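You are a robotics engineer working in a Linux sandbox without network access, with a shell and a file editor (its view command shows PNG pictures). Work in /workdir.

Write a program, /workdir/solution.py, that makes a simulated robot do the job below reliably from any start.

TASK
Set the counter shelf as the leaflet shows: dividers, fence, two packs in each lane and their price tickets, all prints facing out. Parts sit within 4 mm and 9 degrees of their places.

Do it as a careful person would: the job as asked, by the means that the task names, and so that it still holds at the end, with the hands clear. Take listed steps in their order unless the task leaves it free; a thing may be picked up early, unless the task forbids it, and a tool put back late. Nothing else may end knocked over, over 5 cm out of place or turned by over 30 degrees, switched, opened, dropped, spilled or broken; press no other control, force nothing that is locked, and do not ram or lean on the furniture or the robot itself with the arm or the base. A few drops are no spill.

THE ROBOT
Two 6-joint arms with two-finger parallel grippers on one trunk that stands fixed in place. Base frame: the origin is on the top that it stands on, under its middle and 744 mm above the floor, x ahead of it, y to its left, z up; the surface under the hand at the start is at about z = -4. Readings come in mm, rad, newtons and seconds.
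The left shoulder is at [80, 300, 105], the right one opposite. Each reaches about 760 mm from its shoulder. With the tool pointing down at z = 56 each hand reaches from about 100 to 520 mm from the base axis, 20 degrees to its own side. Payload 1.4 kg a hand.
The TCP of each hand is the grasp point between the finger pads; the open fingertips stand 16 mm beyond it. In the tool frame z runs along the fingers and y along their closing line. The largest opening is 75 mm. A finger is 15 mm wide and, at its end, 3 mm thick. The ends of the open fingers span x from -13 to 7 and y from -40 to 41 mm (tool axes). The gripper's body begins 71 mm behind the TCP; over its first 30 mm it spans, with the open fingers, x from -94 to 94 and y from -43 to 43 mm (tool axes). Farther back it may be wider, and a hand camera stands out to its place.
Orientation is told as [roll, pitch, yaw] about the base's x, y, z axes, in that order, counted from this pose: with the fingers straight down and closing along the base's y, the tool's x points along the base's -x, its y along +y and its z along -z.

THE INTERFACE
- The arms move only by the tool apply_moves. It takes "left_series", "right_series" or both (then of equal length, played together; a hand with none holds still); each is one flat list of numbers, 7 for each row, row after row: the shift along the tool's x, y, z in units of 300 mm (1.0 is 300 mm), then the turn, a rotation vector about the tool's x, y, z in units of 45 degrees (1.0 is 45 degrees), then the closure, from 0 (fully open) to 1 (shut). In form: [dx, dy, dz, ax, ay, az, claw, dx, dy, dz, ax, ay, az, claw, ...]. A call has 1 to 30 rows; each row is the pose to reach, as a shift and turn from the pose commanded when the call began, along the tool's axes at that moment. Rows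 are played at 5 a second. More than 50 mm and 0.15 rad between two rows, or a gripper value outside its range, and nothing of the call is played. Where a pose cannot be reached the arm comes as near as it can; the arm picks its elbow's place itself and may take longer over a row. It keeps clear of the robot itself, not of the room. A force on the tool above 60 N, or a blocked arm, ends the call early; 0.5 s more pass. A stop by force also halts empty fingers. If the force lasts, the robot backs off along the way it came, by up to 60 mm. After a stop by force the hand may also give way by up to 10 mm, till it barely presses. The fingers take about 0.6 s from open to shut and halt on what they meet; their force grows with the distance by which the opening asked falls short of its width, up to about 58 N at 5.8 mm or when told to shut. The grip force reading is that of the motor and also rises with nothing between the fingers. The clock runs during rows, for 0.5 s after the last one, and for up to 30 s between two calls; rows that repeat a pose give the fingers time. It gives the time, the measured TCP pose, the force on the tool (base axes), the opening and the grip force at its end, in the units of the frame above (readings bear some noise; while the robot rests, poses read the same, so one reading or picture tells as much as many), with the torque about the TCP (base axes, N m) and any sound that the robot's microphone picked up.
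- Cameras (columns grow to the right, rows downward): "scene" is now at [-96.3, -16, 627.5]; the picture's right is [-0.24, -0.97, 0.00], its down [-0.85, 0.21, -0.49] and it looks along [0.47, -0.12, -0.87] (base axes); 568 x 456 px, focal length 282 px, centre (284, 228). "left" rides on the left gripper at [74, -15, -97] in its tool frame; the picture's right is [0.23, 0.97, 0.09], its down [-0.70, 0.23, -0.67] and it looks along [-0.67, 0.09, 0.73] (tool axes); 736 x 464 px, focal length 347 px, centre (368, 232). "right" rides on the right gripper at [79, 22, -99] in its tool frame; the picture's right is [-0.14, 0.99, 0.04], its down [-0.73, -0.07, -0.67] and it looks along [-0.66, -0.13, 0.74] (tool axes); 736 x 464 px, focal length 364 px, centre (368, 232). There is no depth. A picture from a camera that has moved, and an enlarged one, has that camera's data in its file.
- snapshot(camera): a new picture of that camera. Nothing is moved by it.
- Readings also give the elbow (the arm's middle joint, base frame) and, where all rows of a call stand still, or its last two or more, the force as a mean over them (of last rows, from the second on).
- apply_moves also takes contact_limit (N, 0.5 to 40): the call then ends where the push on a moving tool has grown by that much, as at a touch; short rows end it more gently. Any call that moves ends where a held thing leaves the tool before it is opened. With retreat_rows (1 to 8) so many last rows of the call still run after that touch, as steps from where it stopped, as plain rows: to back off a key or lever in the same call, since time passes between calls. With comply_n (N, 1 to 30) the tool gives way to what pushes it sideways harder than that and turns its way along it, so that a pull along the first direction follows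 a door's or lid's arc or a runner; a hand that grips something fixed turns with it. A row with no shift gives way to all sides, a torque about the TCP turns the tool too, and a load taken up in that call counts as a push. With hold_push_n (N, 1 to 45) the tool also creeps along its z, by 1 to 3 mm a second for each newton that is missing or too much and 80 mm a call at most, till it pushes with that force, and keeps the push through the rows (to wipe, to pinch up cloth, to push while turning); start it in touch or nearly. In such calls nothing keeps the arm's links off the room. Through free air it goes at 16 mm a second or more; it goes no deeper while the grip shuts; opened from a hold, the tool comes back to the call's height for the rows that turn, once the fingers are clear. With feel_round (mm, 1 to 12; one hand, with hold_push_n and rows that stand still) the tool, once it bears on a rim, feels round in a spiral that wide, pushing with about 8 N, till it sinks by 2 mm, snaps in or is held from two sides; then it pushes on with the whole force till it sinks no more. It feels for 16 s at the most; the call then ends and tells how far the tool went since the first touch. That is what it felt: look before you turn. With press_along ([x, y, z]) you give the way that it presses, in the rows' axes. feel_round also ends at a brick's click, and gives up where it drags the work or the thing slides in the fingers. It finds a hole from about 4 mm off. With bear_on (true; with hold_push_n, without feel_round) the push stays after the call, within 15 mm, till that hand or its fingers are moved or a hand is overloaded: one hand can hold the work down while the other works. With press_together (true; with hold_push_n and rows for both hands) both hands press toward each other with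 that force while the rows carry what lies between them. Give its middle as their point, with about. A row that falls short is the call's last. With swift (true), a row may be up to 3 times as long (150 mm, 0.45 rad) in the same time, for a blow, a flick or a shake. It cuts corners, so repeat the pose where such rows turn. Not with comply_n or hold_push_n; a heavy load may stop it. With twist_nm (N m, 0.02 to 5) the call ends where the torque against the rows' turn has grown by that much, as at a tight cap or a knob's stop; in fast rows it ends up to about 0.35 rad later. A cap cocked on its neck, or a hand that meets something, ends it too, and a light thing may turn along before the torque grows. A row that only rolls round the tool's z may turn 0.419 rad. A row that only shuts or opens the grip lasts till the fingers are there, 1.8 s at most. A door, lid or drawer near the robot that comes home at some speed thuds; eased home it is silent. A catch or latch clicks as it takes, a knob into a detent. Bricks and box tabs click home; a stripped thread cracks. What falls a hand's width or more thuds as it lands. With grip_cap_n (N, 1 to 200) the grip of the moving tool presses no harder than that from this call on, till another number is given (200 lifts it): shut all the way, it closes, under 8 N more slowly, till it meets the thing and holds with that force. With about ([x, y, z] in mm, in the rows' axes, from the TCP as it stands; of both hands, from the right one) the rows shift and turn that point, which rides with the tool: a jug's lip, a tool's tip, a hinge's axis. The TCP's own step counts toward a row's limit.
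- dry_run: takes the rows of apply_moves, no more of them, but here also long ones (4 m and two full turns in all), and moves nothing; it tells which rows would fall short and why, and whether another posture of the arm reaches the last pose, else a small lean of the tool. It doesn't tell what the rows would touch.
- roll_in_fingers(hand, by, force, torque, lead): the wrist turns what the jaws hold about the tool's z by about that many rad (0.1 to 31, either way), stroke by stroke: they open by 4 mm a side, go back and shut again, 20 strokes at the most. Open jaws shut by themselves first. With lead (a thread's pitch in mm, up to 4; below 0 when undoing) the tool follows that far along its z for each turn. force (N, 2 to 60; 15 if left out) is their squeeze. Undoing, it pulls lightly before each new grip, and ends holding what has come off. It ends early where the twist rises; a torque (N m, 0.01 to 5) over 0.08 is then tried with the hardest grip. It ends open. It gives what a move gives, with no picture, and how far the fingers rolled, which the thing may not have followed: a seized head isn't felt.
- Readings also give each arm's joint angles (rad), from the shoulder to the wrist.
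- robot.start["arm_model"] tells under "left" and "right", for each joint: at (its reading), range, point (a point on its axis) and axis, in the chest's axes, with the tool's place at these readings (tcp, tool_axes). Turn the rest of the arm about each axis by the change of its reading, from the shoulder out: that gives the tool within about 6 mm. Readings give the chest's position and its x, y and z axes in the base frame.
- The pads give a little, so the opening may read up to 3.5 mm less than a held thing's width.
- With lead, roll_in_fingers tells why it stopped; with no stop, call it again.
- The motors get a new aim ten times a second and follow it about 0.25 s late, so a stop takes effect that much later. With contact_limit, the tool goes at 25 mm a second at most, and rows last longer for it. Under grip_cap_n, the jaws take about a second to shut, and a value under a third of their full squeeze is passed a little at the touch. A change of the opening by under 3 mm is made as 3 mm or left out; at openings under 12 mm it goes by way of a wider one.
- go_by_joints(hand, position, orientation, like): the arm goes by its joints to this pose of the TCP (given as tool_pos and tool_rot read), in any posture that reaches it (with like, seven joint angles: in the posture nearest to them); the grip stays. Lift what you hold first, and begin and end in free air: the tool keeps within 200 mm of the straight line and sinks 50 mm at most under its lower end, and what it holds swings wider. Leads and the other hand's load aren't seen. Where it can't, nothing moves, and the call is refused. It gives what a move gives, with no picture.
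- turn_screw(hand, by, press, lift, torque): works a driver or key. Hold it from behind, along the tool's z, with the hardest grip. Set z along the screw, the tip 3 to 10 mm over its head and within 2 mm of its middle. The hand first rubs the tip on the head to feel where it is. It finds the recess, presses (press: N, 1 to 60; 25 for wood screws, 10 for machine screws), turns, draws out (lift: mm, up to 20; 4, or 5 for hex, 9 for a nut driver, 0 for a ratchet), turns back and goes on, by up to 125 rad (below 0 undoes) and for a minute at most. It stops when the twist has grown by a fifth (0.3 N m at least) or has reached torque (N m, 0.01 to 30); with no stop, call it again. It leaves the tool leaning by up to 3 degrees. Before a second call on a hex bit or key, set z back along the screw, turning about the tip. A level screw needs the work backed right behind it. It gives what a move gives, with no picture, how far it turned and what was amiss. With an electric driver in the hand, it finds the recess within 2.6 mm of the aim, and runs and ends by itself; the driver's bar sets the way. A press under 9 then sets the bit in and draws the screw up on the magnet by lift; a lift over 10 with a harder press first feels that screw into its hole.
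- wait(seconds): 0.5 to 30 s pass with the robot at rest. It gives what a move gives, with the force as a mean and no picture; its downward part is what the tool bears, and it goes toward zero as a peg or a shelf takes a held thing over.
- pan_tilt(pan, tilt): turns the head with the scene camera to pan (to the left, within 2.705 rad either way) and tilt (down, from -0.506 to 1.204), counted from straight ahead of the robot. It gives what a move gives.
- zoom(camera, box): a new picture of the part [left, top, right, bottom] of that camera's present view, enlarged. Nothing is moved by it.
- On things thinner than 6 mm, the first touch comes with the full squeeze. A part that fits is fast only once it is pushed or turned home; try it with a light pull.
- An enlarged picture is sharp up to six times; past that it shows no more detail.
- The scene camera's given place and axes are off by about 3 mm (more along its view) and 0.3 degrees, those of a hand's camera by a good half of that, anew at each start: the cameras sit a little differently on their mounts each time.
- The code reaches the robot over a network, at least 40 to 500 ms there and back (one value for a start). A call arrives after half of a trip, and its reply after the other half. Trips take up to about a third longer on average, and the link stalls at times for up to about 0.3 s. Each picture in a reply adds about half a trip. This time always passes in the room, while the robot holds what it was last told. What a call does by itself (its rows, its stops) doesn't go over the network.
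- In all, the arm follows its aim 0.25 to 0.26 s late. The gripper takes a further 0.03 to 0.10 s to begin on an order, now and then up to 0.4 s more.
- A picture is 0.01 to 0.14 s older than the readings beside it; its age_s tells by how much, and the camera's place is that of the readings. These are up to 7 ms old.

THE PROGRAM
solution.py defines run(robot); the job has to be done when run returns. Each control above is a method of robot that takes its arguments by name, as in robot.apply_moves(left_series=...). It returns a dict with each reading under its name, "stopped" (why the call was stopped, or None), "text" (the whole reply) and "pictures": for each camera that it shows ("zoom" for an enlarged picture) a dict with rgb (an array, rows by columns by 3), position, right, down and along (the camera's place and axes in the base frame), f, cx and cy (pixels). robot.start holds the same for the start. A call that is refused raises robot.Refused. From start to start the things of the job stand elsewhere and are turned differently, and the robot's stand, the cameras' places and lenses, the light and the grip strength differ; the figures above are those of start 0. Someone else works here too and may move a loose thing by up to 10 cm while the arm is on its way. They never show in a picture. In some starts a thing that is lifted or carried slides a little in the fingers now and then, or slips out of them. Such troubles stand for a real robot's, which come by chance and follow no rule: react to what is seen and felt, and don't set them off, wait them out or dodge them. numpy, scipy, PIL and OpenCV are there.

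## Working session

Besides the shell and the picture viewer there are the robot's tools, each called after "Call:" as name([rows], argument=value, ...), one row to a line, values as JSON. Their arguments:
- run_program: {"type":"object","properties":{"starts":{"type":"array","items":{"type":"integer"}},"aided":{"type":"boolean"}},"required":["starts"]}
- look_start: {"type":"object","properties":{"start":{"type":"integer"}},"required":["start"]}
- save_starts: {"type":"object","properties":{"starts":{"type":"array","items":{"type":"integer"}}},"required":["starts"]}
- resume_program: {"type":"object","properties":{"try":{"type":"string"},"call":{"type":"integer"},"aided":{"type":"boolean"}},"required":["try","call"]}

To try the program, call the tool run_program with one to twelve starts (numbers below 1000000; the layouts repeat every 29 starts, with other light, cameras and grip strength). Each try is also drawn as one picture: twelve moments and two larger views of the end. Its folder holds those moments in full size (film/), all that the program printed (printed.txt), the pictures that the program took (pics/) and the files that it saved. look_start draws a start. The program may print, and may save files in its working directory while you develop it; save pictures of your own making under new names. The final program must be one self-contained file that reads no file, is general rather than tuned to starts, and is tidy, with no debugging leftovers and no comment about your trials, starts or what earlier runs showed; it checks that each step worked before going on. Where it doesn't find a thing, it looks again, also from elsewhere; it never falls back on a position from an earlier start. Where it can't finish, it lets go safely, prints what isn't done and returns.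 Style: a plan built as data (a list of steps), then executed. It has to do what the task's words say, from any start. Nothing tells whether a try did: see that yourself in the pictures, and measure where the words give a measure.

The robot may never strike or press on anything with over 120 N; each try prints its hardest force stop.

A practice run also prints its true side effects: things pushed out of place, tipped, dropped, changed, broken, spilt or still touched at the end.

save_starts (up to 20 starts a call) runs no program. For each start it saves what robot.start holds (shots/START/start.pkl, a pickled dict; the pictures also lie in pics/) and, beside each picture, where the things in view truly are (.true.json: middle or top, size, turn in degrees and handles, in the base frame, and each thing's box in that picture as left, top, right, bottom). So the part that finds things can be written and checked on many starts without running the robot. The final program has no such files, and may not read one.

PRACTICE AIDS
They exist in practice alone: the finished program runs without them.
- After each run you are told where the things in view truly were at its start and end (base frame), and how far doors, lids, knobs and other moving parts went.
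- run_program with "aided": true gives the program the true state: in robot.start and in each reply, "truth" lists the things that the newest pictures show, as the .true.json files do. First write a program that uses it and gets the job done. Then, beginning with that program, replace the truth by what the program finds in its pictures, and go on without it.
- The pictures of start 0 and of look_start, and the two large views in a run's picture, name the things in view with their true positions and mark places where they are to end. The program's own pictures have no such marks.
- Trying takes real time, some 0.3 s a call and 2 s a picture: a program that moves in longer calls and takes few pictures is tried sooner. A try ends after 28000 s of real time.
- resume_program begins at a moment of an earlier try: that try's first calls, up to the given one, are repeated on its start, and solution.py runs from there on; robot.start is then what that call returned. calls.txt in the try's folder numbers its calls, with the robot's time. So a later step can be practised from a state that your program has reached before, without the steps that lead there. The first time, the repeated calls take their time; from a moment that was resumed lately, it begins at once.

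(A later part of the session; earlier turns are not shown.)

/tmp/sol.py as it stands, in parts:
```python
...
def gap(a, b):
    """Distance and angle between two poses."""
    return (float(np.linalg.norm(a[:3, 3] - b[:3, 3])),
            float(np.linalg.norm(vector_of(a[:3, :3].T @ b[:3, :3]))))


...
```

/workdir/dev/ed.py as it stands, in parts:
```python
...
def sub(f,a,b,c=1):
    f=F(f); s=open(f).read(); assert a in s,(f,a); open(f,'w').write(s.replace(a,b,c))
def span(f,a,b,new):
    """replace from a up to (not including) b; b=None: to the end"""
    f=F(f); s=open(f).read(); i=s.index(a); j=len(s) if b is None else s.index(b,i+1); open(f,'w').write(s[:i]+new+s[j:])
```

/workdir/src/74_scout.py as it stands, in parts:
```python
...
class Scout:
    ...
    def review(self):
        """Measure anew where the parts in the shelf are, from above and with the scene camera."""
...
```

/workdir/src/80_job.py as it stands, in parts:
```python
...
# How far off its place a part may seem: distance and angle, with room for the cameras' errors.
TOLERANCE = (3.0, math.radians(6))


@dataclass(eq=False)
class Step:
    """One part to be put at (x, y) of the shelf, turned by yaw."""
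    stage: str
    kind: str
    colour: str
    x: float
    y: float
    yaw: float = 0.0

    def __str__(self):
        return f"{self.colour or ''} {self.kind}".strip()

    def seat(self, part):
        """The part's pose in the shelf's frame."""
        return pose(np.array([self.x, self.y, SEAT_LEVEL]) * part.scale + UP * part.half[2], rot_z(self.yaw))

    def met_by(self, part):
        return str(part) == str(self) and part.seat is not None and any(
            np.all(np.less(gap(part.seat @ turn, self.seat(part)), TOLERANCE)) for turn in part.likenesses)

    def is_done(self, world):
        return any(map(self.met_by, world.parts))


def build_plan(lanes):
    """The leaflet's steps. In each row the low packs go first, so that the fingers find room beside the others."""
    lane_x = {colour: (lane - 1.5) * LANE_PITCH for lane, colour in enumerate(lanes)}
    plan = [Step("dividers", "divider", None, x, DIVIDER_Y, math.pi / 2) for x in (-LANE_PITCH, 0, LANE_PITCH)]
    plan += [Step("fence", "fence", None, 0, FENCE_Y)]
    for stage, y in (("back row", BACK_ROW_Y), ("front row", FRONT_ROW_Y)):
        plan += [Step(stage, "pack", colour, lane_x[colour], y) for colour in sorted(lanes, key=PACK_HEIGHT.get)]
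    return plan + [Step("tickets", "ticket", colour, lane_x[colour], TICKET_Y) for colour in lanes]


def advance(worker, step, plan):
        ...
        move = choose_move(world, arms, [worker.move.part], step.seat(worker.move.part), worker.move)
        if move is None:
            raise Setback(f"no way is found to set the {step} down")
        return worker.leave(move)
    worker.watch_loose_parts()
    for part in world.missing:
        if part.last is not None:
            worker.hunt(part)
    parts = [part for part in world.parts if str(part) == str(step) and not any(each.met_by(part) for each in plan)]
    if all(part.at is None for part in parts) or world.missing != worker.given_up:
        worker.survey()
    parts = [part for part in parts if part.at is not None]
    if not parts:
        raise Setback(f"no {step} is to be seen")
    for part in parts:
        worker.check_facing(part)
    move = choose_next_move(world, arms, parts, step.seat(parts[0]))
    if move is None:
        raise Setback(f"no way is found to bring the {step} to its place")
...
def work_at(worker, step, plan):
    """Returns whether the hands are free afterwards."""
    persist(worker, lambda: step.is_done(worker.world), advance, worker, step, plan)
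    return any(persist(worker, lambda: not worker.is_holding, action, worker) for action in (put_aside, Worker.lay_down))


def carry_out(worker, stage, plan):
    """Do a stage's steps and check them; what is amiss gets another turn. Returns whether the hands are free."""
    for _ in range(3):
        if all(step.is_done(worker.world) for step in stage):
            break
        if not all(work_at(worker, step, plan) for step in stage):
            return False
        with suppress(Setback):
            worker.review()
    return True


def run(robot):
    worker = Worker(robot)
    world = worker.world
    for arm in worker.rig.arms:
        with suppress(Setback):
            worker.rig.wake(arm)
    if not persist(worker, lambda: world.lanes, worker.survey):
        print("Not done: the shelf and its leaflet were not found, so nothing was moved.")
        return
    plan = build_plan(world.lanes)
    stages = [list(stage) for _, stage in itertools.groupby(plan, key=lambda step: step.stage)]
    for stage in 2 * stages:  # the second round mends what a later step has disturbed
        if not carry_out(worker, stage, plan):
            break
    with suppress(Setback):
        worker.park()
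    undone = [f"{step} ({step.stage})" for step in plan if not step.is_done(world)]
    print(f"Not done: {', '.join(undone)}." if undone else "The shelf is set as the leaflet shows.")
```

```bash
cd /workdir && cat dev/ed.py && cat > /tmp/e1.py <<'EOF'
from ed import *
sub('80','''TOLERANCE = (3.0, math.radians(6))
''','''TOLERANCE = (3.0, math.radians(6))
MOST_TURNS = 5
''')
sub('80','''    yaw: float = 0.0

''','''    yaw: float = 0.0
    turns: int = 0  # how often it has been worked at

''')
span('80','''    def met_by(self, part):''','''def build_plan''','''    def met_by(self, part, tolerance=TOLERANCE):
        return str(part) == str(self) and part.seat is not None and any(
            np.all(np.less(gap(part.seat @ turn, self.seat(part)), tolerance)) for turn in part.likenesses)

    def claims(self, part):
        """Whether the part is roughly at this step's place."""
        return self.met_by(part, (12.0, math.radians(30)))

    def is_done(self, world):
        return any(map(self.met_by, world.parts))


''')
sub('80','''    parts = [part for part in world.parts if str(part) == str(step) and not any(each.met_by(part) for each in plan)]
''','''    parts = [part for part in world.parts
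             if str(part) == str(step) and not any(other.claims(part) for other in plan if other is not step)]
''')
span('80','''def carry_out''','''def run''','''def carry_out(worker, steps, plan):
    """Do these steps and check them; what is amiss gets another turn. Returns whether the hands are free."""
    for _ in range(3):
        due = [step for step in steps if step.turns < MOST_TURNS and not step.is_done(worker.world)]
        if not due:
            break
        if not all(work_at(worker, step, plan) for step in due):
            return False
        with suppress(Setback):
            worker.review()
    return True


''')
sub('80','''    """Returns whether the hands are free afterwards."""
''','''    """Give a step one turn. Returns whether the hands are free afterwards."""
    step.turns += 1
''')
sub('80','''    stages = [list(stage) for _, stage in itertools.groupby(plan, key=lambda step: step.stage)]
    for stage in 2 * stages:  # the second round mends what a later step has disturbed
        if not carry_out(worker, stage, plan):
''','''    begun = []
    for _, stage in itertools.groupby(plan, key=lambda step: step.stage):
        begun += stage
        if not carry_out(worker, begun, plan):
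''')
EOF
PYTHONPATH=dev python /tmp/e1.py && sed -n 1,45p src/80_job.py && sed -n 95,150p src/80_job.py; cat exp/dbg.py
```

```text
import glob
def F(f): return glob.glob(f'/workdir/src/{f}*')[0] if f[0].isdigit() else '/workdir/'+f
def sub(f,a,b,c=1):
    f=F(f); s=open(f).read(); assert a in s,(f,a); open(f,'w').write(s.replace(a,b,c))
def span(f,a,b,new):
    """replace from a up to (not including) b; b=None: to the end"""
    f=F(f); s=open(f).read(); i=s.index(a); j=len(s) if b is None else s.index(b,i+1); open(f,'w').write(s[:i]+new+s[j:])


# ---------------------------------------------------------------------------
# The plan
# ---------------------------------------------------------------------------

# How far off its place a part may seem: distance and angle, with room for the cameras' errors.
TOLERANCE = (3.0, math.radians(6))
MOST_TURNS = 5


@dataclass(eq=False)
class Step:
    """One part to be put at (x, y) of the shelf, turned by yaw."""
    stage: str
    kind: str
    colour: str
    x: float
    y: float
    yaw: float = 0.0
    turns: int = 0  # how often it has been worked at

    def __str__(self):
        return f"{self.colour or ''} {self.kind}".strip()

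    def seat(self, part):
        """The part's pose in the shelf's frame."""
        return pose(np.array([self.x, self.y, SEAT_LEVEL]) * part.scale + UP * part.half[2], rot_z(self.yaw))

    def met_by(self, part, tolerance=TOLERANCE):
        return str(part) == str(self) and part.seat is not None and any(
            np.all(np.less(gap(part.seat @ turn, self.seat(part)), tolerance)) for turn in part.likenesses)

    def claims(self, part):
        """Whether the part is roughly at this step's place."""
        return self.met_by(part, (12.0, math.radians(30)))

    def is_done(self, world):
        return any(map(self.met_by, world.parts))


def build_plan(lanes):
    """The leaflet's steps. In each row the low packs go first, so that the fingers find room beside the others."""
    lane_x = {colour: (lane - 1.5) * LANE_PITCH for lane, colour in enumerate(lanes)}
    plan = [Step("dividers", "divider", None, x, DIVIDER_Y, math.pi / 2) for x in (-LANE_PITCH, 0, LANE_PITCH)]
    setbacks = 0
    for _ in range(12):
        if is_done() or setbacks >= 5:
            break
        try:
            action(*arguments)
        except Setback as setback:
            print(f"Setback: {setback}.")
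            setbacks += 1
            worker.back_off()
    return is_done()


def work_at(worker, step, plan):
    """Give a step one turn. Returns whether the hands are free afterwards."""
    step.turns += 1
    persist(worker, lambda: step.is_done(worker.world), advance, worker, step, plan)
    return any(persist(worker, lambda: not worker.is_holding, action, worker) for action in (put_aside, Worker.lay_down))


def carry_out(worker, steps, plan):
    """Do these steps and check them; what is amiss gets another turn. Returns whether the hands are free."""
    for _ in range(3):
        due = [step for step in steps if step.turns < MOST_TURNS and not step.is_done(worker.world)]
        if not due:
            break
        if not all(work_at(worker, step, plan) for step in due):
            return False
        with suppress(Setback):
            worker.review()
    return True


def run(robot):
    worker = Worker(robot)
    world = worker.world
    for arm in worker.rig.arms:
        with suppress(Setback):
            worker.rig.wake(arm)
    if not persist(worker, lambda: world.lanes, worker.survey):
        print("Not done: the shelf and its leaflet were not found, so nothing was moved.")
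        return
    plan = build_plan(world.lanes)
    begun = []
    for _, stage in itertools.groupby(plan, key=lambda step: step.stage):
        begun += stage
        if not carry_out(worker, begun, plan):
            break
    with suppress(Setback):
        worker.park()
    undone = [f"{step} ({step.stage})" for step in plan if not step.is_done(world)]
    print(f"Not done: {', '.join(undone)}." if undone else "The shelf is set as the leaflet shows.")


# ---- debug layer (not in the final file)
import pickle, traceback, time
np.set_printoptions(precision=1, suppress=True, linewidth=220)
class D: w=None; t=0; n=0; truth=[]; fit=None; calls=0; last=None; limit=99; real=0; most=1500; steps=0
def _wrap(cls,name,after):
    f=getattr(cls,name)
    def g(self,*a,**k):
        try: r=f(self,*a,**k)
        except Setback: after(self,'FAIL',*a,**k); raise
        after(self,r,*a,**k); return r
    setattr(cls,name,g)
def _p6(T): return np.r_[T[:3,3],np.degrees(vector_of(T[:3,:3]))]
def _say(*a):
    with open('log.txt','a') as f: _print(f'{D.t:6.0f} c{D.calls}',*a,file=f)
_print=print
def print(*a,**k): _say('PRINT',*a)
_KIND={'shelf divider':'divider','front fence':'fence','tape pack':'red pack','crayon box':'yellow pack','chalk box':'blue pack','glue stick pack':'orange pack'}
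class _Spy:
    def __init__(s,r): s._r=r; s.start=r.start; s.Refused=r.Refused
    def __getattr__(s,n):
        f=getattr(s._r,n)
        def g(*a,**k):
            D.calls+=1; D.real+=n!='dry_run'
            if D.real==D.most: raise _Stop
            r=f(*a,**k)
            with open('replies.pkl','ab') as o: pickle.dump((D.calls,n,k,{a:b for a,b in r.items() if a not in('pictures','truth')},{c:{a:b for a,b in p.items() if a!='rgb'} for c,p in r.get('pictures',{}).items()}),o)
            if r.get('truth'):
                D.truth=r['truth']
                with open('truth.txt','a') as o: _print(D.calls,__import__('json').dumps(r['truth']),file=o)
            if r.get('stopped'): _say('STOPPED',r['stopped'])
            for line in r.get('text','').splitlines():
                if any(w in line.lower() for w in ('sound','thud','click','heard')): _say('SOUND',line[:200])
            return r
        return g
def _judge(robot):
    seen=[]
    w=D.w.world; rig=D.w.rig
    if not w.lanes: return
    for part in ([(85,120),(-70,-55),(20,50)],[(85,120),(-190,-60),(20,50)],[(-160,160),(-80,80),(0,130)]):
        rig.close_view(boxes(part).placed(w.shelf.at,w.shelf.scale)); t=D.truth
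        for x in (t['things'] if isinstance(t,dict) else t):
            if not any(x['name']==y['name'] and np.allclose(x.get('centre',0),y.get('centre',0),atol=2) for y in seen): seen.append(x)
    sh=[x for x in seen if x['name']=='counter shelf']
    if not sh: return
    sh=sh[0]; k=sh['size'][0]/285.6; S=pose((*sh['centre'][:2],sh['foot_top_z'][0]),rot_z(math.radians(sh['yaw']))); out=[]; good=0
    for st in build_plan(w.lanes):
        name=(st.colour+' ' if st.colour else '')+st.kind; best=None
        for x in seen:
            if _KIND.get(x['name'],x['name'].replace(' price',''))==name:
                d=apply(inverse(S),x['centre'])-np.array([st.x*k,st.y*k,15*k+x['size'][2]/2]); a=(x['yaw']-sh['yaw']+180)%360-180
                if st.kind in('divider','fence'): a=(a+90)%180-90
                if best is None or np.linalg.norm(d)<np.linalg.norm(best[0]): best=(d,a,x['tilt'])
        ok=best is not None and np.linalg.norm(best[0])<3.6 and abs(best[1])<8 and best[2]<8; good+=ok
        _say('JUDGE',name,best,ok)
        if not ok and len(out)<2: out.append(f'{name} {best and (best[0].round(1).tolist(),*best[1:])}')
    _print('judge',good,out[:5])
def _shot(fit,tag):
    D.n+=1
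    for k,v in enumerate(fit.views):
        im=v.rgb.copy(); P,W,B,_=fit.edges(v)
        if len(P):
            _,o,c=v.edge_offsets(P,W,B,2); g=c*np.exp(-(o/1.2)**2)>.4
            for u,ok in zip(v.pixels(P),g): cv2.circle(im,tuple(map(int,u*16)),12,(0,255,0) if ok else (255,0,255),-1,cv2.LINE_AA,4)
        cv2.imwrite(f'f{D.n:03d}{tag}{k}.jpg',im[:,:,::-1],[1,80])
    return f'#{D.n} s{fit.support:.2f}/{fit.seen}'
def _set(s,r,*a,**k): D.fit=s
_wrap(Fit,'refine',_set); _wrap(Fit,'search',_set)
def _read(s,r,*a): D.t=r['time']; D.last=r
_wrap(Rig,'read',_read)
def _init(s,r,*a): D.w=s
_wrap(Worker,'__init__',_init)
def _err(part,at):
    """estimate minus truth, in the shelf's axes"""
    t=D.truth; t=t['things'] if isinstance(t,dict) else t; w=D.w.world
    for x in t:
        if x['name']=='counter shelf' and 'centre' in x: D.sh=x
    c=[x for x in t if 'centre' in x and _KIND.get(x['name'],x['name'].replace(' price',''))==str(part)]
    if not c or at is None or not hasattr(D,'sh'): return ''
    k=D.sh['size'][0]/285.6; S=pose((*D.sh['centre'][:2],D.sh['centre'][2]-64*k),rot_z(math.radians(D.sh['yaw'])))
    mine=(inverse(w.shelf.at)@at)[:3,3]*k/w.shelf.scale
    d,x=min(((mine-apply(inverse(S),x['centre']),x) for x in c),key=lambda e:np.linalg.norm(e[0]))
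    return f"ERR {d} t{x['tilt']}"
_ch=lambda:D.fit.change[:6]*[1,1,1,57,57,57]
_wrap(Arm,'locate',lambda s,r,v,sc,noise:_say('  locate' if noise>1 else '  shelf',s.hand[0],r,_shot(D.fit,'loc') if not r or s.sightings<6 or noise<1 else f's{D.fit.support:.2f}/{D.fit.seen}',_ch()))
_wrap(Arm,'watch_part',lambda s,r,*a:_say('  part',r,s.errors[SLIDE]*[1,1,1,57,57,57]))
_wrap(Scout,'watch_shelf',lambda s,r,*a:(r=='FAIL' or D.fit.support<.65 or np.abs(D.fit.change[:2]).max()>.6) and _say('  watch',_shot(D.fit,'w'),D.fit.change[[0,1,5]]*[1,1,57]))
_wrap(Scout,'refit',lambda s,r,p,*a,**k:_say('  refit',p,r,_shot(D.fit,'re'),_ch(),f'front {p.front:.1f}'+f' top {p.top:.1f}'*int(p.top<99),p.seat is not None and _p6(p.seat),_err(p,p.at)))
def _hold(s,r,*a,**k):
    m=s.move; T=m.arm.tool()@m.arm.held()
    _say('  hold',m.part.kind,_p6(m.arm.held()@m.grip.tool),'foot',_p6(inverse(m.target.at@pose(-UP*m.part.half[2]))@T@pose(-UP*m.part.half[2])),_err(m.part,T),'F',D.last[m.arm.hand+'_force'])
_wrap(Worker,'check_hold',_hold)
_wrap(Rig,'glide',lambda s,r,arm,P:_say('  glide',len(P),'off',(arm.tool(arm.q)-arm.tool(P[-1]))[:3,3],'trim',s.trim[arm]))
_wrap(Rig,'open_to',lambda s,r,arm,o,*a:_say('  open',round(o,1),arm.opening,D.last[arm.hand+'_grasp_force']))
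_wrap(Scout,'survey',lambda s,r,*a:_say('survey missing',[str(p) for p in s.world.missing]))
_wrap(Scout,'search',lambda s,r,*a:_say('search missing',[str(p) for p in s.world.missing]))
_wrap(Scout,'hunt',lambda s,r,p:_say('HUNT',p,p.at is not None and (p.at[:3,3].round(),p.at[2,:3].round(2).tolist()),f'top {p.top:.1f} front {p.front:.1f}',_err(p,p.at)))
_any=find_anyhow
def find_anyhow(views,p,*a):
    m,at=_any(views,p,*a); _say('  anyhow',p,len(views),round(m,2),at is not None and at[:3,3].round(),_err(p,at)); return m,at
_choose=choose_next_move
def choose_next_move(world,arms,parts,*a,**k):
    m=_choose(world,arms,parts,*a,**k); D.n+=1
    pickle.dump(_plain((world,arms,parts,a)),open(f'state{D.n:03d}.pkl','wb')) if m is None else 0
    _say('MOVE',parts[0],m and (m.arm.hand,'shelf' if m.target.seat is not None else 'relay' if m.target.at[2,2]>.9 else 'roll',round(float(m.cost),1),m.source and m.source.at[:2,3].round().tolist(),m.target.at[:2,3].round().tolist(),'z',m.grip.tool[:3,2].round(2).tolist(),'y',m.grip.tool[:3,1].round().tolist()))
    return m
def _plain(o):
    if isinstance(o,(World,Arm,Thing,Boxes,Shape,Grip,Move,Site)): return {'__c':type(o).__name__,'__id':id(o),**{k:_plain(v) for k,v in vars(o).items() if k!='is_allowed'}}
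    if isinstance(o,(list,tuple)): return [_plain(v) for v in o]
    return o
_carry=work_at
class _Stop(BaseException): pass
def work_at(worker,step,*a):
    if step.is_done(worker.world): return True
    if D.steps>=D.limit: raise _Stop
    D.steps+=1; r=_carry(worker,step,*a); _say('STEP',step.kind,step.colour,step.is_done(worker.world)); return r
_run=run
def run(robot):
    spy=_Spy(robot); pickle.dump(robot.start,open('start.pkl','wb'))
    try: _run(spy)
    except _Stop: pass
    except Exception: traceback.print_exc(file=__import__('sys').stdout,limit=-3); _say(traceback.format_exc())
    for a in D.w.rig.arms: _say(a.hand,a.errors[:20]*np.repeat([1000,1,1000,1,1000],[8,3,3,3,3]))
    _print('cpu',round(time.process_time()),'calls',D.calls)
    if D.truth:
        _judge(robot); robot.pan_tilt(pan=2.6,tilt=-.5)
```

```bash
cd /workdir && sed -i 's/most=1500/most=2200/' exp/dbg.py && cat dev/mkd.sh dev/par.sh && dev/mkd.sh && cat dev/p2.py dev/p3.py | head -80
```

```text
#!/bin/bash
cd /workdir; cat src/*.py exp/dbg.py > solution.py; echo "D.limit=${1:-99}" >> solution.py; python -c "import solution"
#!/bin/bash
export OMP_NUM_THREADS=1 OPENBLAS_NUM_THREADS=1; cd /workdir; python dev/$1.py $(seq 0 14) >/tmp/a 2>&1 & python dev/$1.py $(seq 15 28) >/tmp/b 2>&1; wait; cat /tmp/a /tmp/b
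from p1 import *
def why(r,p,G,site):
    best=[]
    for g in G:
        Q=site.postures(r.arm,g,.05)
        if Q is None: continue
        gp=r.gaps(Q,g.width+LEAST_PLAY,p.body(inverse(g.tool))); gp[:3,0]=60; best.append((gp.min(),gp.min(0).round().astype(int),gp.argmin(0)))
    b=max(best,key=lambda e:e[0],default=None)
    return '-' if b is None else f'ok{sum(e[0]>0 for e in best)}' if b[0]>3 else f'{b[1]}{b[2]}'
for s in map(int,sys.argv[1:]):
    W,arms=setup(s); rnd=np.random.default_rng(s+int(os.environ.get('SEED',0))*100)
    for a in arms: a.errors[:6]=rnd.normal(size=6)*.025; a.errors[8:11]=rnd.normal(size=3)*4
    t0=time.time(); N=0
    for st in build_plan(W.lanes):
        P=[p for p in W.parts if (p.kind,p.colour)==(st.kind,st.colour) and p.seat is None]
        for n in range(5):
            m=choose_move(W,arms,P,st.seat(P[0])) or print(f'<{s} clear {P[0]}>',end='') or choose_clearing_move(W,arms,P[0])
            if m is None or n==4:
                p=P[0]; G=grips_on(p,RESTS[0]); R=[Room(W,a,[p]) for a in arms]
                print(s,p,n,p.at[:2,3].round(),'take',[why(r,p,G,Site(W,p,p.at)) for r in R],'put',[why(r,p,G,Site(W,p,W.shelf.at@st.seat(p))) for r in R],len(W.free_poses(p,RESTS[0],Boxes())))
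                break
            p=m.part; N+=1; p.at=m.target.at
            for a in arms: a.q=PARKED
            m.arm.q=m.target.postures(m.arm,m.grip,.05)[1]
            if m.target.seat is not None: break
        p.seat=st.seat(p); W.move_shelf(W.shelf.at)
    print(f'[{s}:{N-16} {time.time()-t0:.0f}s]',end=' ')
from p1 import *
for s in map(int,sys.argv[1:]):
  o=f'{s}:'
  for rep in range(2):
    W,arms=setup(s); rnd=np.random.default_rng(s+rep*1000+int(os.environ.get('SEED',0))*100)
    for a in arms: a.errors[:6]=rnd.normal(size=6)*.025; a.errors[8:11]=rnd.normal(size=3)*4
    plan=build_plan(W.lanes); k=rnd.integers(4,12)
    for st in plan[:k+1]:
        p=[p for p in W.parts if str(p)==str(st) and p.seat is None][0]; src=p.at
        if st is not plan[k]: p.seat=st.seat(p); W.move_shelf(W.shelf.at)
    ri=rnd.integers(1,6); rest=RESTS[ri]; p.at=None
    while True:
        at=pose((*(src[:2,3]+rnd.normal(size=2)*60),TABLE+(np.abs(rest)@p.half)[2]),rot_z(rnd.uniform(0,7))@rest)
        if p.body(at).clearance(bodies(W.known)+W.clutter+W.walls+POLE+joined(map(pillar_body,HANDS)),9)[0]>0: break
    W.take_in_fallen(p,at); W.put(p,at); t0=time.time(); o+=f' {at[:2,3].round()} r{ri}'
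    for n in range(7):
        m=choose_next_move(W,arms,[p],st.seat(p))
        if os.environ.get('V') and (n==3 or m is None):
            T=[t for t in ways_to_take(W,arms,p) if t[0]<math.inf]; U=[t for t in T if t[2].strain(p,RESTS[0])<99]; print(s,p.at[:3,3],len(T),len(U),len(W.free_poses(p,RESTS[0],Boxes())))
            for c,r,g,_ in best_of_each_sort(U,p,RESTS[0]):
                F=[a for a,_ in W.free_poses(p,RESTS[0],Boxes()) if r.arm.reach(a@g.tool,.2) is not None]
                print('  ',r.arm.hand,round(c,1),g.tool[:3,2],apply(g.tool,FINGERTIP),len(F),sum(r.site_cost(p,g,Site(W,p,a))<99 for a in F[:40]))
            break
        if m is None: o+=' NONE'; break
        W.put(m.part,m.target.at); o+=' '+('c' if m.part is not p else 'S' if m.target.seat is not None else str([r is rest_of(p.at) for r in RESTS].index(True)))+f'({m.cost:.0f})'
        for a in arms: a.q=PARKED
        m.arm.q=m.target.postures(m.arm,m.grip,.05)[1]
        if m.target.seat is not None: break
    o+=f' {time.time()-t0:.0f}s |'
  print(o,flush=True)
```

```bash
cd /workdir && time timeout 570 dev/par.sh p2; cat /tmp/a /tmp/b | tail -30 | cut -c1-900
```

```text
<0 clear yellow ticket>0 yellow ticket 0 [ 154. -315.] take ['[ 25  11 -10  26  -4][3 1 0 0 0]', '[25  1 16 55  4][3 0 0 0 0]'] put ['ok19', 'ok31'] 274
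[0:3 34s] [1:3 32s] [2:4 34s] [3:4 33s] [4:4 26s] [5:4 30s] [6:3 29s] [7:3 31s] [8:4 35s] [9:1 25s] [10:2 32s] [11:5 38s] [12:4 40s] [13:4 36s] [14:4 41s] [15:4 28s] [16:3 27s] [17:5 32s] [18:4 31s] [19:2 33s] [20:1 26s] [21:5 40s] [22:9 42s] [23:5 39s] [24:2 23s] [25:5 39s] [26:2 28s] [27:2 26s] [28:3 35s] <0 clear yellow ticket>0 yellow ticket 0 [ 154. -315.] take ['[ 25  11 -10  26  -4][3 1 0 0 0]', '[25  1 16 55  4][3 0 0 0 0]'] put ['ok19', 'ok31'] 274
[0:3 34s] [1:3 32s] [2:4 34s] [3:4 33s] [4:4 26s] [5:4 30s] [6:3 29s] [7:3 31s] [8:4 35s] [9:1 25s] [10:2 32s] [11:5 38s] [12:4 40s] [13:4 36s] [14:4 41s] [15:4 28s] [16:3 27s] [17:5 32s] [18:4 31s] [19:2 33s] [20:1 26s] [21:5 40s] [22:9 42s] [23:5 39s] [24:2 23s] [25:5 39s] [26:2 28s] [27:2 26s] [28:3 35s] 
real	8m16.990s
user	15m39.183s
sys	0m0.345s
```

```bash
cd /workdir && cat dev/p1.py | head -50; cat src/24_body.py src/22_things.py
```

```text
from s3 import *
def setup(s):
    W=pickle.load(open(f'dev/cache/w{s}.pkl','rb')); v=sview(s); TT=tthings(v,s); d=(W.shelf.at-TT[0].at)[:3,3]
    for t in TT[1:]:
        P=[p for p in W.parts if (t.kind,t.colour)==(p.kind,p.colour)]
        if not P: continue
        p=min(P,key=lambda p:40 if p.at is None else np.linalg.norm((t.at-p.at)[:2,3]+d[:2]))
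        p.at=shifted(t.at,d); p.at[2,3]=TABLE+p.half[2]+6*p.scale*(p.kind!='pack')
    st=pickle.load(open(f'shots/{s}/start.pkl','rb'))
    arms=[Arm(h,inverse(forward(h,qread(st,h)))@camera_pose(st['pictures'][h]),lambda a,q:Room(W,a).gaps([q],20)[0,4]>7) for h in HANDS]
    for a in arms: a.q=PARKED
    return W,arms
if __name__=='__main__':
  for s in map(int,sys.argv[1:]):
    W,arms=setup(s); o=f'{s:2d} {math.degrees(yaw_of(W.shelf.at)):4.0f} '; t0=time.time()
    for st in build_plan(W.lanes):
        P=[p for p in W.parts if (p.kind,p.colour)==(st.kind,st.colour) and p.seat is None]; o+=st.kind[0]
        for n in range(3):
            m=choose_move(W,arms,P,st.seat(P[0]))
            if m is None: o+='NONE'; p=P[0]; break
            p=m.part; p.at=m.target.at; o+=m.arm.hand[0].upper()
            for a in arms: a.q=PARKED
            m.arm.q=m.target.postures(m.arm,m.grip,.05)[1]
            if m.target.seat is not None: o+=f'{m.cost:.0f}'; break
        o+=' '; p.seat=st.seat(p); W.move_shelf(W.shelf.at)
    print(o,round(time.time()-t0),flush=True)


# ---------------------------------------------------------------------------
# The robot's own body
# ---------------------------------------------------------------------------

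FULL_OPENING = 75.0
# Slices of a finger from its tip on: range in z, back edge in x, thickness.
FINGER = (((9, 16), -10, 3), ((2, 9), -16, 4), ((-6, 2), -23, 5), ((-14, -6), -30, 6.5), ((-22, -14), -37, 10),
          ((-30, -22), -43, 14), ((-39, -30), -50, 18), ((-50, -39), -72, 23), ((-64, -50), -94, 24))
PALM = boxes([(-94, 8), (-43, 43), (-90, -64)])
POLE = (boxes([(-46, 70), (-58, 58), (-20, 15)])
        + boxes([(-17, 17), (-17, 17), (0, 560)]).placed(pose((12, 0, 0), rot_y(-0.233))))


def gripper_body(opening, camera=None):
    """The gripper in the tool's frame; with the camera's place, also the camera on its stalk."""
    half = opening / 2
    spans = [[(back, 7), (side * half, side * (half + thick)), z] for z, back, thick in FINGER for side in (-1, 1)]
    spans += [[(-94, 8), (-43, 43), (-90, -70)], [(-94, 8), (-half - 24, half + 24), (-76, -64)],
              [(-75, -13), (-31, 31), (-200, -88)]]
    if camera is not None:
        spans += [[(c - 17, c + 17) for c in camera + (8, 0, -8)],
                  [(-13, camera[0]), (min(0, camera[1]) - 7, max(0, camera[1]) + 7), (camera[2] - 18, camera[2])]]
    return boxes(*spans)


def fingers_body(opening):
    return gripper_body(opening)[:2 * len(FINGER)]


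def stand_body(hand):
    return boxes([(-40, 40), (-102, 102), (-125, -88)]).placed(pose(ARM_BASE[hand]))


def pillar_body(hand):
    """The stand with the round room that the shoulder turns in."""
    turns = [pose(ARM_BASE[hand], rot_z(k * math.pi / 4)) for k in range(4)]
    return stand_body(hand) + boxes([(-48, 48), (-20, 20), (-88, 35)]).placed(turns)


# The boxes of the links, each in the frame of the joint that carries it.
LINKS = boxes([(-42, 42), (-42, 42), (-88, -35)], [(-30, 55), (-45, 45), (-45, 35)],
              [(-30, 30), (-30, 30), (30, 230)], [(-36, 36), (-42, 42), (228, 300)],
              [(-90, 0), (-42, 42), (-25, 90)], [(-88, -32), (-28, 28), (90, 215)], [(-93, -27), (-40, 40), (212, 278)],
              [(-122, -30), (-33, 33), (30, 107)])
LINK_JOINTS = [0, 0, 1, 1, 2, 2, 2, 3]


def arm_body(hand, postures):
    """The links of an arm, without the gripper, in each of these postures."""
    frames = []
    for q in np.reshape(postures, (-1, 6)):
        joints, plane = chain(hand, q)[0], rot_z(q[0])
        frames.append([pose(joints[k], plane @ rot_y(q[1:k + 1].sum())) for k in range(4)])
    frames = np.array(frames)[:, LINK_JOINTS]
    return Boxes((frames[..., :3, :3] @ LINKS.centres[..., None])[..., 0] + frames[..., :3, 3],
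                 frames[..., :3, :3], np.tile(LINKS.halves, (len(frames), 1)))


# ---------------------------------------------------------------------------
# The things of the job
# ---------------------------------------------------------------------------
# Sizes are in mm at scale 1. Seen from its front, a thing's x runs to the right, y away
# and z up. A part's origin is its middle; the shelf's and the leaflet's lie on the table.

COLOURS = ("red", "orange", "yellow", "blue")
PACK_HEIGHT = {"red": 78, "orange": 90, "yellow": 94, "blue": 86}
PLATE_SIZE = {"divider": (84, 4, 46), "fence": (270, 4, 34), "ticket": (46, 4, 34), "sign": (124.5, 3, 112)}
LANE_PITCH, SHELF_FLOOR, SEAT_LEVEL, SHELF_TOP, RACK_FLOOR, RACK_TOP = 68.0, 15.0, 16.0, 128.0, 6.0, 19.0
DIVIDER_Y, FENCE_Y, TICKET_Y, BACK_ROW_Y, FRONT_ROW_Y = 21.4, -28.6, -59.1, 43.5, 0.5
FENCE_STRIPE = ((10.1, 1), (14.4, -1))
LEAFLET_LEAN, LEAFLET_FOOT = math.radians(30), 4.5
# The turns in which a box rests on a face.
UPRIGHT, UPSIDE_DOWN = np.eye(3), np.diag([-1.0, 1.0, -1.0])
LYING = [turn(side * math.pi / 2).round() for turn in (rot_x, rot_y) for side in (-1, 1)]
RESTS = [UPRIGHT, *LYING, UPSIDE_DOWN]
HALF_TURN, HEADSTAND = pose(rotation=rot_z(math.pi)), pose(rotation=UPSIDE_DOWN)


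def rest_of(at):
    return max(RESTS, key=lambda rest: rest[2] @ at[2, :3])


def lean_of(at):
    """The turn that would lay the uppermost face of a box in this pose level."""
    return np.cross(at[:3, :3] @ rest_of(at)[2], UP)


def shelf_shape():
    shape = Shape(boxes([(-142.8, 142.8), (-69, 69), (3, SHELF_FLOOR)],
                        [(-139.5, 139.5), (65, 68.7), (SHELF_FLOOR, SHELF_TOP)]), spacing=3.5)

    def slot(x, y, half, top):
        shape.body += boxes([(x - half - 4.2, x + half + 4.2), (y - 6.6, y + 6.6), (SHELF_FLOOR, top)])
        own = len(shape.body) - 1
        for out, z, bright, lean, within in ((4.2, top, -1, 0, -1), (1.75, top, 1, 0, own), (0, top - 3.2, 1, 1, own)):
            a, b = half + out, 2.4 + out
            for side in (-1, 1):
                shape.edge((x - a, y + side * b, z), (x + a, y + side * b, z), (0, side * bright, lean),
                           (0, -0.8 * side * lean, 0.6 * lean), within)
                shape.edge((x + side * a, y - b, z), (x + side * a, y + b, z), (side * bright, 0, lean),
                           (-0.8 * side * lean, 0, 0.6 * lean), within)

    slot(0, FENCE_Y, 135.8, 28.1)
    for lane in range(4):
        slot((lane - 1.5) * LANE_PITCH, TICKET_Y, 23.6, 25.1)
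    shape.edge((-142.8, -69, SHELF_FLOOR), (142.8, -69, SHELF_FLOOR), (0, 1, 0), (0, -1, 0))
    for y in (65, 68.7):
        for z in (104.4, SHELF_TOP):
            shape.edge((-139.5, y, z), (139.5, y, z))
    for side in (-1, 1):
        shape.edge((-142.8, side * 69, 3), (142.8, side * 69, 3))
        for z in (3, SHELF_FLOOR):
            shape.edge((side * 142.8, -69, z), (side * 142.8, 69, z))
        for y in (65, 68.7):
            shape.edge((side * 139.5, y, 75), (side * 139.5, y, SHELF_TOP))
        shape.body += boxes([(side * 134, side * 138), (-21.9, 65), (SHELF_FLOOR, 50)])
        shape.body += boxes([(-2, 2), (0, 84), (-25, 0)]).placed(pose((side * 136, -21.9, 50), rot_x(0.28)))
        for x, bright in ((134, side), (138, -side)):
            shape.edge((side * x, -21.9, 50), (side * x, 65, 75), (bright, 0, 0))
            shape.edge((side * x, -21.9, 28), (side * x, -21.9, 50))
    for x in (-LANE_PITCH, 0, LANE_PITCH):
        shape.body += boxes([(x - 4.5, x + 4.5), (56, 65), (SHELF_FLOOR, 43)],
                            [(x - 4.5, x + 4.5), (-21, -11), (SHELF_FLOOR, 28)])
    return shape


def leaflet_shape():
    shape = Shape(boxes([(-210, 210), (0.5, 3), (0, 300)]), spacing=6.0)
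    for x in (-210, 210):
        shape.edge((x, 0, 0), (x, 0, 300))
    for x in (-201, -100.5, 0, 100.5, 201):
        shape.edge((x, 0, 7), (x, 0, 269.5))
    for half, z in ((210, 0), (201, 138.5), (201, 269.5), (210, 300)):
        shape.edge((-half, 0, z), (half, 0, z))
    return shape


def box_shape(size, rounding=0.0):
    """A box; one whose upper corners are rounded is white, and its top is brighter than what lies beside it."""
    half = np.array(size) / 2 - 0.15
    shape = Shape(Boxes((0, 0, 0), np.eye(3), half), faint=rounding > 0)
    for corner in SIGNS * half:
        for k in np.flatnonzero((corner < 0) & (half > rounding * (corner[2] > 0))):
            way, end = np.eye(3)[k], corner * (1 - 2 * np.eye(3)[k])
            bright = (0, -np.sign(corner[1]) * (rounding > 0 and k == 0 and corner[2] > 0), 0)
            shape.edge(corner + way * rounding * (corner[2] > 0), end - way * rounding * (end[2] > 0), bright)
    for corner in SIGNS[1::2] if rounding else ():
        normals = corner * [(math.cos(angle), 0, math.sin(angle)) for angle in np.radians((9, 27, 45, 63, 81))]
        arc = corner * (half - (rounding, 0, rounding)) + rounding * normals
        for a, b in zip(arc, arc[1:]):
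            shape.edge(a, b, facing=(0, corner[1], 0), within=0)
        for point, normal in zip(arc, normals) if corner[1] < 0 else ():
            shape.edge(point, point * (1, -1, 1), facing=normal, within=0, contour=True)
    return shape


class Thing:
    """A thing and what is known of it."""

    def __init__(self, kind, colour=None, at=None, scale=1.0):
        self.kind, self.colour, self.at, self.scale = kind, colour, at, scale
        self.paint = colour or ("green" if kind in ("fence", "sign", "shelf") else "white")
        self.hue, self.failed_grips, self.not_at = None, [], []
        self.front, self.top = 0.0, math.inf  # how sure it is which side is its front, and which its top
        self.last = None  # where it was before it got lost
        self.seat = None  # its pose in the shelf's frame, once it is in there
        self.give = np.zeros(3)  # how far it is pressed in along each axis
        self.likenesses = (np.eye(4), HALF_TURN) if kind in ("divider", "fence") else (np.eye(4),)
        if kind in ("shelf", "leaflet"):
            self.shape = shelf_shape() if kind == "shelf" else leaflet_shape()
        else:
            self.size = PLATE_SIZE.get(kind) or (52, 38, PACK_HEIGHT[colour])
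            self.shape = box_shape(self.size, 8.5 * (kind == "divider"))
        if kind == "fence":
            for side, (z, bright) in itertools.product((-1, 1), FENCE_STRIPE):
                self.shape.edge((-134, 1.85 * side, z), (134, 1.85 * side, z), (0, 0, bright), (0, side, 0))

    def __str__(self):
        return f"{self.colour} {self.kind}" if self.colour in COLOURS else self.kind

    @property
    def half(self):
        return self.shape.body.halves[0] * self.scale

    def body(self, at=None):
        return self.shape.body.placed(self.at if at is None else at, self.scale)

    def press_in(self, axis, by):
        """Note that a carton has become so much narrower along this axis."""
        if self.kind == "pack":
            self.give = np.maximum(self.give + by * np.abs(axis).round(), 0)
            self.shape = box_shape(self.size - self.give / self.scale)


def bodies(things, but=()):
    return joined(thing.body() for thing in things if thing.at is not None and thing not in but)
```

```bash
cd /workdir && ls runs | grep -E "start(0|29|58)$"; for r in $(ls runs | grep -E "^0(2[4-9]|3|4).*start(0|29|58)$"); do echo $r; grep -E "MOVE.*ticket" runs/$r/log.txt | cut -c1-150; done
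```

```text
010_start0
013_start0
025_start0
027_start0
028_start0
030_start0
031_start0
032_start29
042_start58
025_start0
  1180 c599 MOVE red ticket ('right', 'relay', 7.1, [178.0, -401.0], [256.0, 0.0], 'z', [0.0, 0.0, -1.0], 'y', [0.0, 1.0, 0.0])
  1230 c627 MOVE red ticket ('right', 'shelf', 0.2, [256.0, -0.0], [402.0, -110.0], 'z', [-0.21, -0.0, -0.98], 'y', [-0.0, -1.0, -0.0])
  1281 c657 MOVE yellow ticket None
  1281 c658 MOVE yellow ticket None
  1281 c659 MOVE yellow ticket None
  1281 c660 MOVE yellow ticket None
  1281 c661 MOVE blue ticket None
  1281 c662 MOVE blue ticket None
  1281 c663 MOVE blue ticket None
  1281 c664 MOVE blue ticket None
  1281 c665 MOVE orange ticket ('right', 'relay', 9.1, [183.0, -326.0], [304.0, -464.0], 'z', [0.41, 0.0, -0.91], 'y', [-0.0, -1.0, -0.0])
  1337 c692 MOVE orange ticket ('right', 'shelf', 0.6, [304.0, -464.0], [210.0, -101.0], 'z', [0.0, 0.0, -1.0], 'y', [-0.0, -1.0, -0.0])
027_start0
028_start0
030_start0
031_start0
  1282 c1180 MOVE red ticket ('right', 'relay', 7.5, [178.0, -401.0], [256.0, 0.0], 'z', [0.0, 0.0, -1.0], 'y', [0.0, 1.0, 0.0])
  1352 c1213 MOVE red ticket ('right', 'shelf', 0.6, [256.0, -1.0], [403.0, -110.0], 'z', [-0.21, -0.0, -0.98], 'y', [-0.0, -1.0, -0.0])
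  1407 c1245 MOVE yellow ticket None
  1414 c1251 MOVE yellow ticket None
  1418 c1257 MOVE yellow ticket None
  1421 c1263 MOVE yellow ticket None
  1425 c1269 MOVE yellow ticket None
  1429 c1333 MOVE blue ticket ('right', 'shelf', 3.2, [133.0, -399.0], [275.0, -103.0], 'z', [0.0, 0.0, -1.0], 'y', [-0.0, -1.0, -0.0])
  1492 c1490 MOVE orange ticket ('right', 'shelf', 2.6, [183.0, -326.0], [211.0, -99.0], 'z', [0.0, 0.0, -1.0], 'y', [-0.0, -1.0, -0.0])
  1588 c1530 MOVE yellow ticket None
  1596 c1545 MOVE yellow ticket ('right', 'relay', 11.4, [154.0, -316.0], [256.0, -16.0], 'z', [-0.59, -0.0, -0.81], 'y', [0.0, 1.0, 0.0])
  1610 c1564 MOVE yellow ticket ('right', 'relay', 12.4, [154.0, -316.0], [272.0, 0.0], 'z', [-0.59, -0.0, -0.81], 'y', [0.0, 1.0, 0.0])
  1629 c1585 MOVE yellow ticket ('right', 'relay', 13.4, [154.0, -316.0], [256.0, -16.0], 'z', [-0.59, -0.0, -0.81], 'y', [0.0, 1.0, 0.0])
  1643 c1601 MOVE yellow ticket ('right', 'relay', 14.4, [154.0, -316.0], [256.0, -16.0], 'z', [-0.59, -0.0, -0.81], 'y', [0.0, 1.0, 0.0])
  1682 c1628 MOVE yellow ticket ('right', 'relay', 15.5, [154.0, -316.0], [256.0, -16.0], 'z', [-0.59, -0.0, -0.81], 'y', [0.0, 1.0, 0.0])
  1700 c1645 MOVE yellow ticket ('right', 'relay', 16.5, [154.0, -316.0], [256.0, -16.0], 'z', [-0.59, -0.0, -0.81], 'y', [0.0, 1.0, 0.0])
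  1715 c1658 MOVE yellow ticket ('right', 'relay', 17.5, [154.0, -315.0], [272.0, 0.0], 'z', [-0.59, -0.0, -0.81], 'y', [0.0, 1.0, 0.0])
  1724 c1672 MOVE yellow ticket ('right', 'relay', 18.5, [154.0, -315.0], [256.0, -16.0], 'z', [-0.59, -0.0, -0.81], 'y', [0.0, 1.0, 0.0])
  1747 c1691 MOVE yellow ticket ('right', 'relay', 19.5, [154.0, -315.0], [256.0, -16.0], 'z', [-0.59, -0.0, -0.81], 'y', [0.0, 1.0, 0.0])
032_start29
  2338 c2322 MOVE red ticket ('right', 'relay', 8.9, [175.0, -407.0], [272.0, -448.0], 'z', [0.0, 0.0, -1.0], 'y', [0.0, 1.0, 0.0])
  2400 c2351 MOVE red ticket ('right', 'shelf', 1.5, [272.0, -449.0], [405.0, -112.0], 'z', [-0.34, -0.0, -0.94], 'y', [-0.0, -1.0, -0.0])
  2456 c2446 MOVE yellow ticket ('right', 'shelf', 0.4, [184.0, 102.0], [340.0, -108.0], 'z', [-0.17, -0.0, -0.98], 'y', [-0.0, -1.0, -0.0])
  2584 c2526 MOVE yellow ticket ('right', 'shelf', 1.7, [139.0, -73.0], [340.0, -108.0], 'z', [0.0, 0.0, -1.0], 'y', [-0.0, -1.0, -0.0])
  2717 c2609 MOVE yellow ticket ('right', 'shelf', 2.0, [141.0, -74.0], [340.0, -108.0], 'z', [-0.47, -0.0, -0.88], 'y', [-0.0, -1.0, -0.0])
  2854 c2695 MOVE yellow ticket ('right', 'shelf', 2.4, [141.0, -74.0], [340.0, -108.0], 'z', [0.0, 0.0, -1.0], 'y', [-0.0, -1.0, -0.0])
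  2943 c2773 MOVE yellow ticket ('right', 'shelf', 3.0, [141.0, -74.0], [340.0, -108.0], 'z', [-0.47, -0.0, -0.88], 'y', [-0.0, -1.0, -0.0])
  3030 c2914 MOVE blue ticket ('right', 'shelf', 3.0, [129.0, -403.0], [275.0, -103.0], 'z', [0.0, 0.0, -1.0], 'y', [-0.0, -1.0, -0.0])
  3101 c3094 MOVE orange ticket ('right', 'shelf', 2.2, [181.0, -330.0], [210.0, -99.0], 'z', [0.0, 0.0, -1.0], 'y', [-0.0, -1.0, -0.0])
  3230 c3142 MOVE yellow ticket None
  3275 c3160 MOVE yellow ticket None
  3330 c3181 MOVE yellow ticket None
  3366 c3199 MOVE yellow ticket None
  3414 c3217 MOVE yellow ticket None
  3464 c3238 MOVE yellow ticket None
  3516 c3259 MOVE yellow ticket None
  3567 c3276 MOVE yellow ticket None
  3580 c3282 MOVE yellow ticket None
  3584 c3287 MOVE yellow ticket None
042_start58
  1243 c1465 MOVE red ticket ('right', 'relay', 7.7, [168.0, -400.0], [256.0, 0.0], 'z', [0.0, 0.0, -1.0], 'y', [0.0, 1.0, 0.0])
  1306 c1500 MOVE red ticket ('right', 'shelf', 0.8, [256.0, 0.0], [396.0, -112.0], 'z', [-0.34, 0.0, -0.94], 'y', [0.0, -1.0, 0.0])
  1358 c1539 MOVE yellow ticket None
  1358 c1547 MOVE yellow ticket None
  1358 c1555 MOVE yellow ticket None
  1358 c1563 MOVE yellow ticket None
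  1358 c1571 MOVE yellow ticket None
  1358 c1649 MOVE blue ticket ('right', 'shelf', 2.9, [124.0, -397.0], [269.0, -102.0], 'z', [-0.17, 0.0, -0.98], 'y', [0.0, -1.0, 0.0])
  1428 c1822 MOVE orange ticket ('right', 'shelf', 2.7, [175.0, -326.0], [205.0, -98.0], 'z', [0.0, 0.0, -1.0], 'y', [0.0, -1.0, 0.0])
  1512 c1879 MOVE yellow ticket ('right', 'relay', 12.2, [146.0, -314.0], [304.0, -464.0], 'z', [-0.57, 0.0, -0.82], 'y', [0.0, 1.0, 0.0])
  1535 c1906 MOVE yellow ticket ('right', 'relay', 13.3, [146.0, -314.0], [304.0, -464.0], 'z', [-0.57, 0.0, -0.82], 'y', [0.0, 1.0, 0.0])
  1591 c1940 MOVE yellow ticket ('right', 'shelf', 0.9, [305.0, -463.0], [332.0, -107.0], 'z', [0.0, 0.0, -1.0], 'y', [0.0, -1.0, 0.0])grep: runs/027_start0/log.txt: No such file or directory
grep: runs/028_start0/log.txt: No such file or directory
grep: runs/030_start0/log.txt: No such file or directory
```

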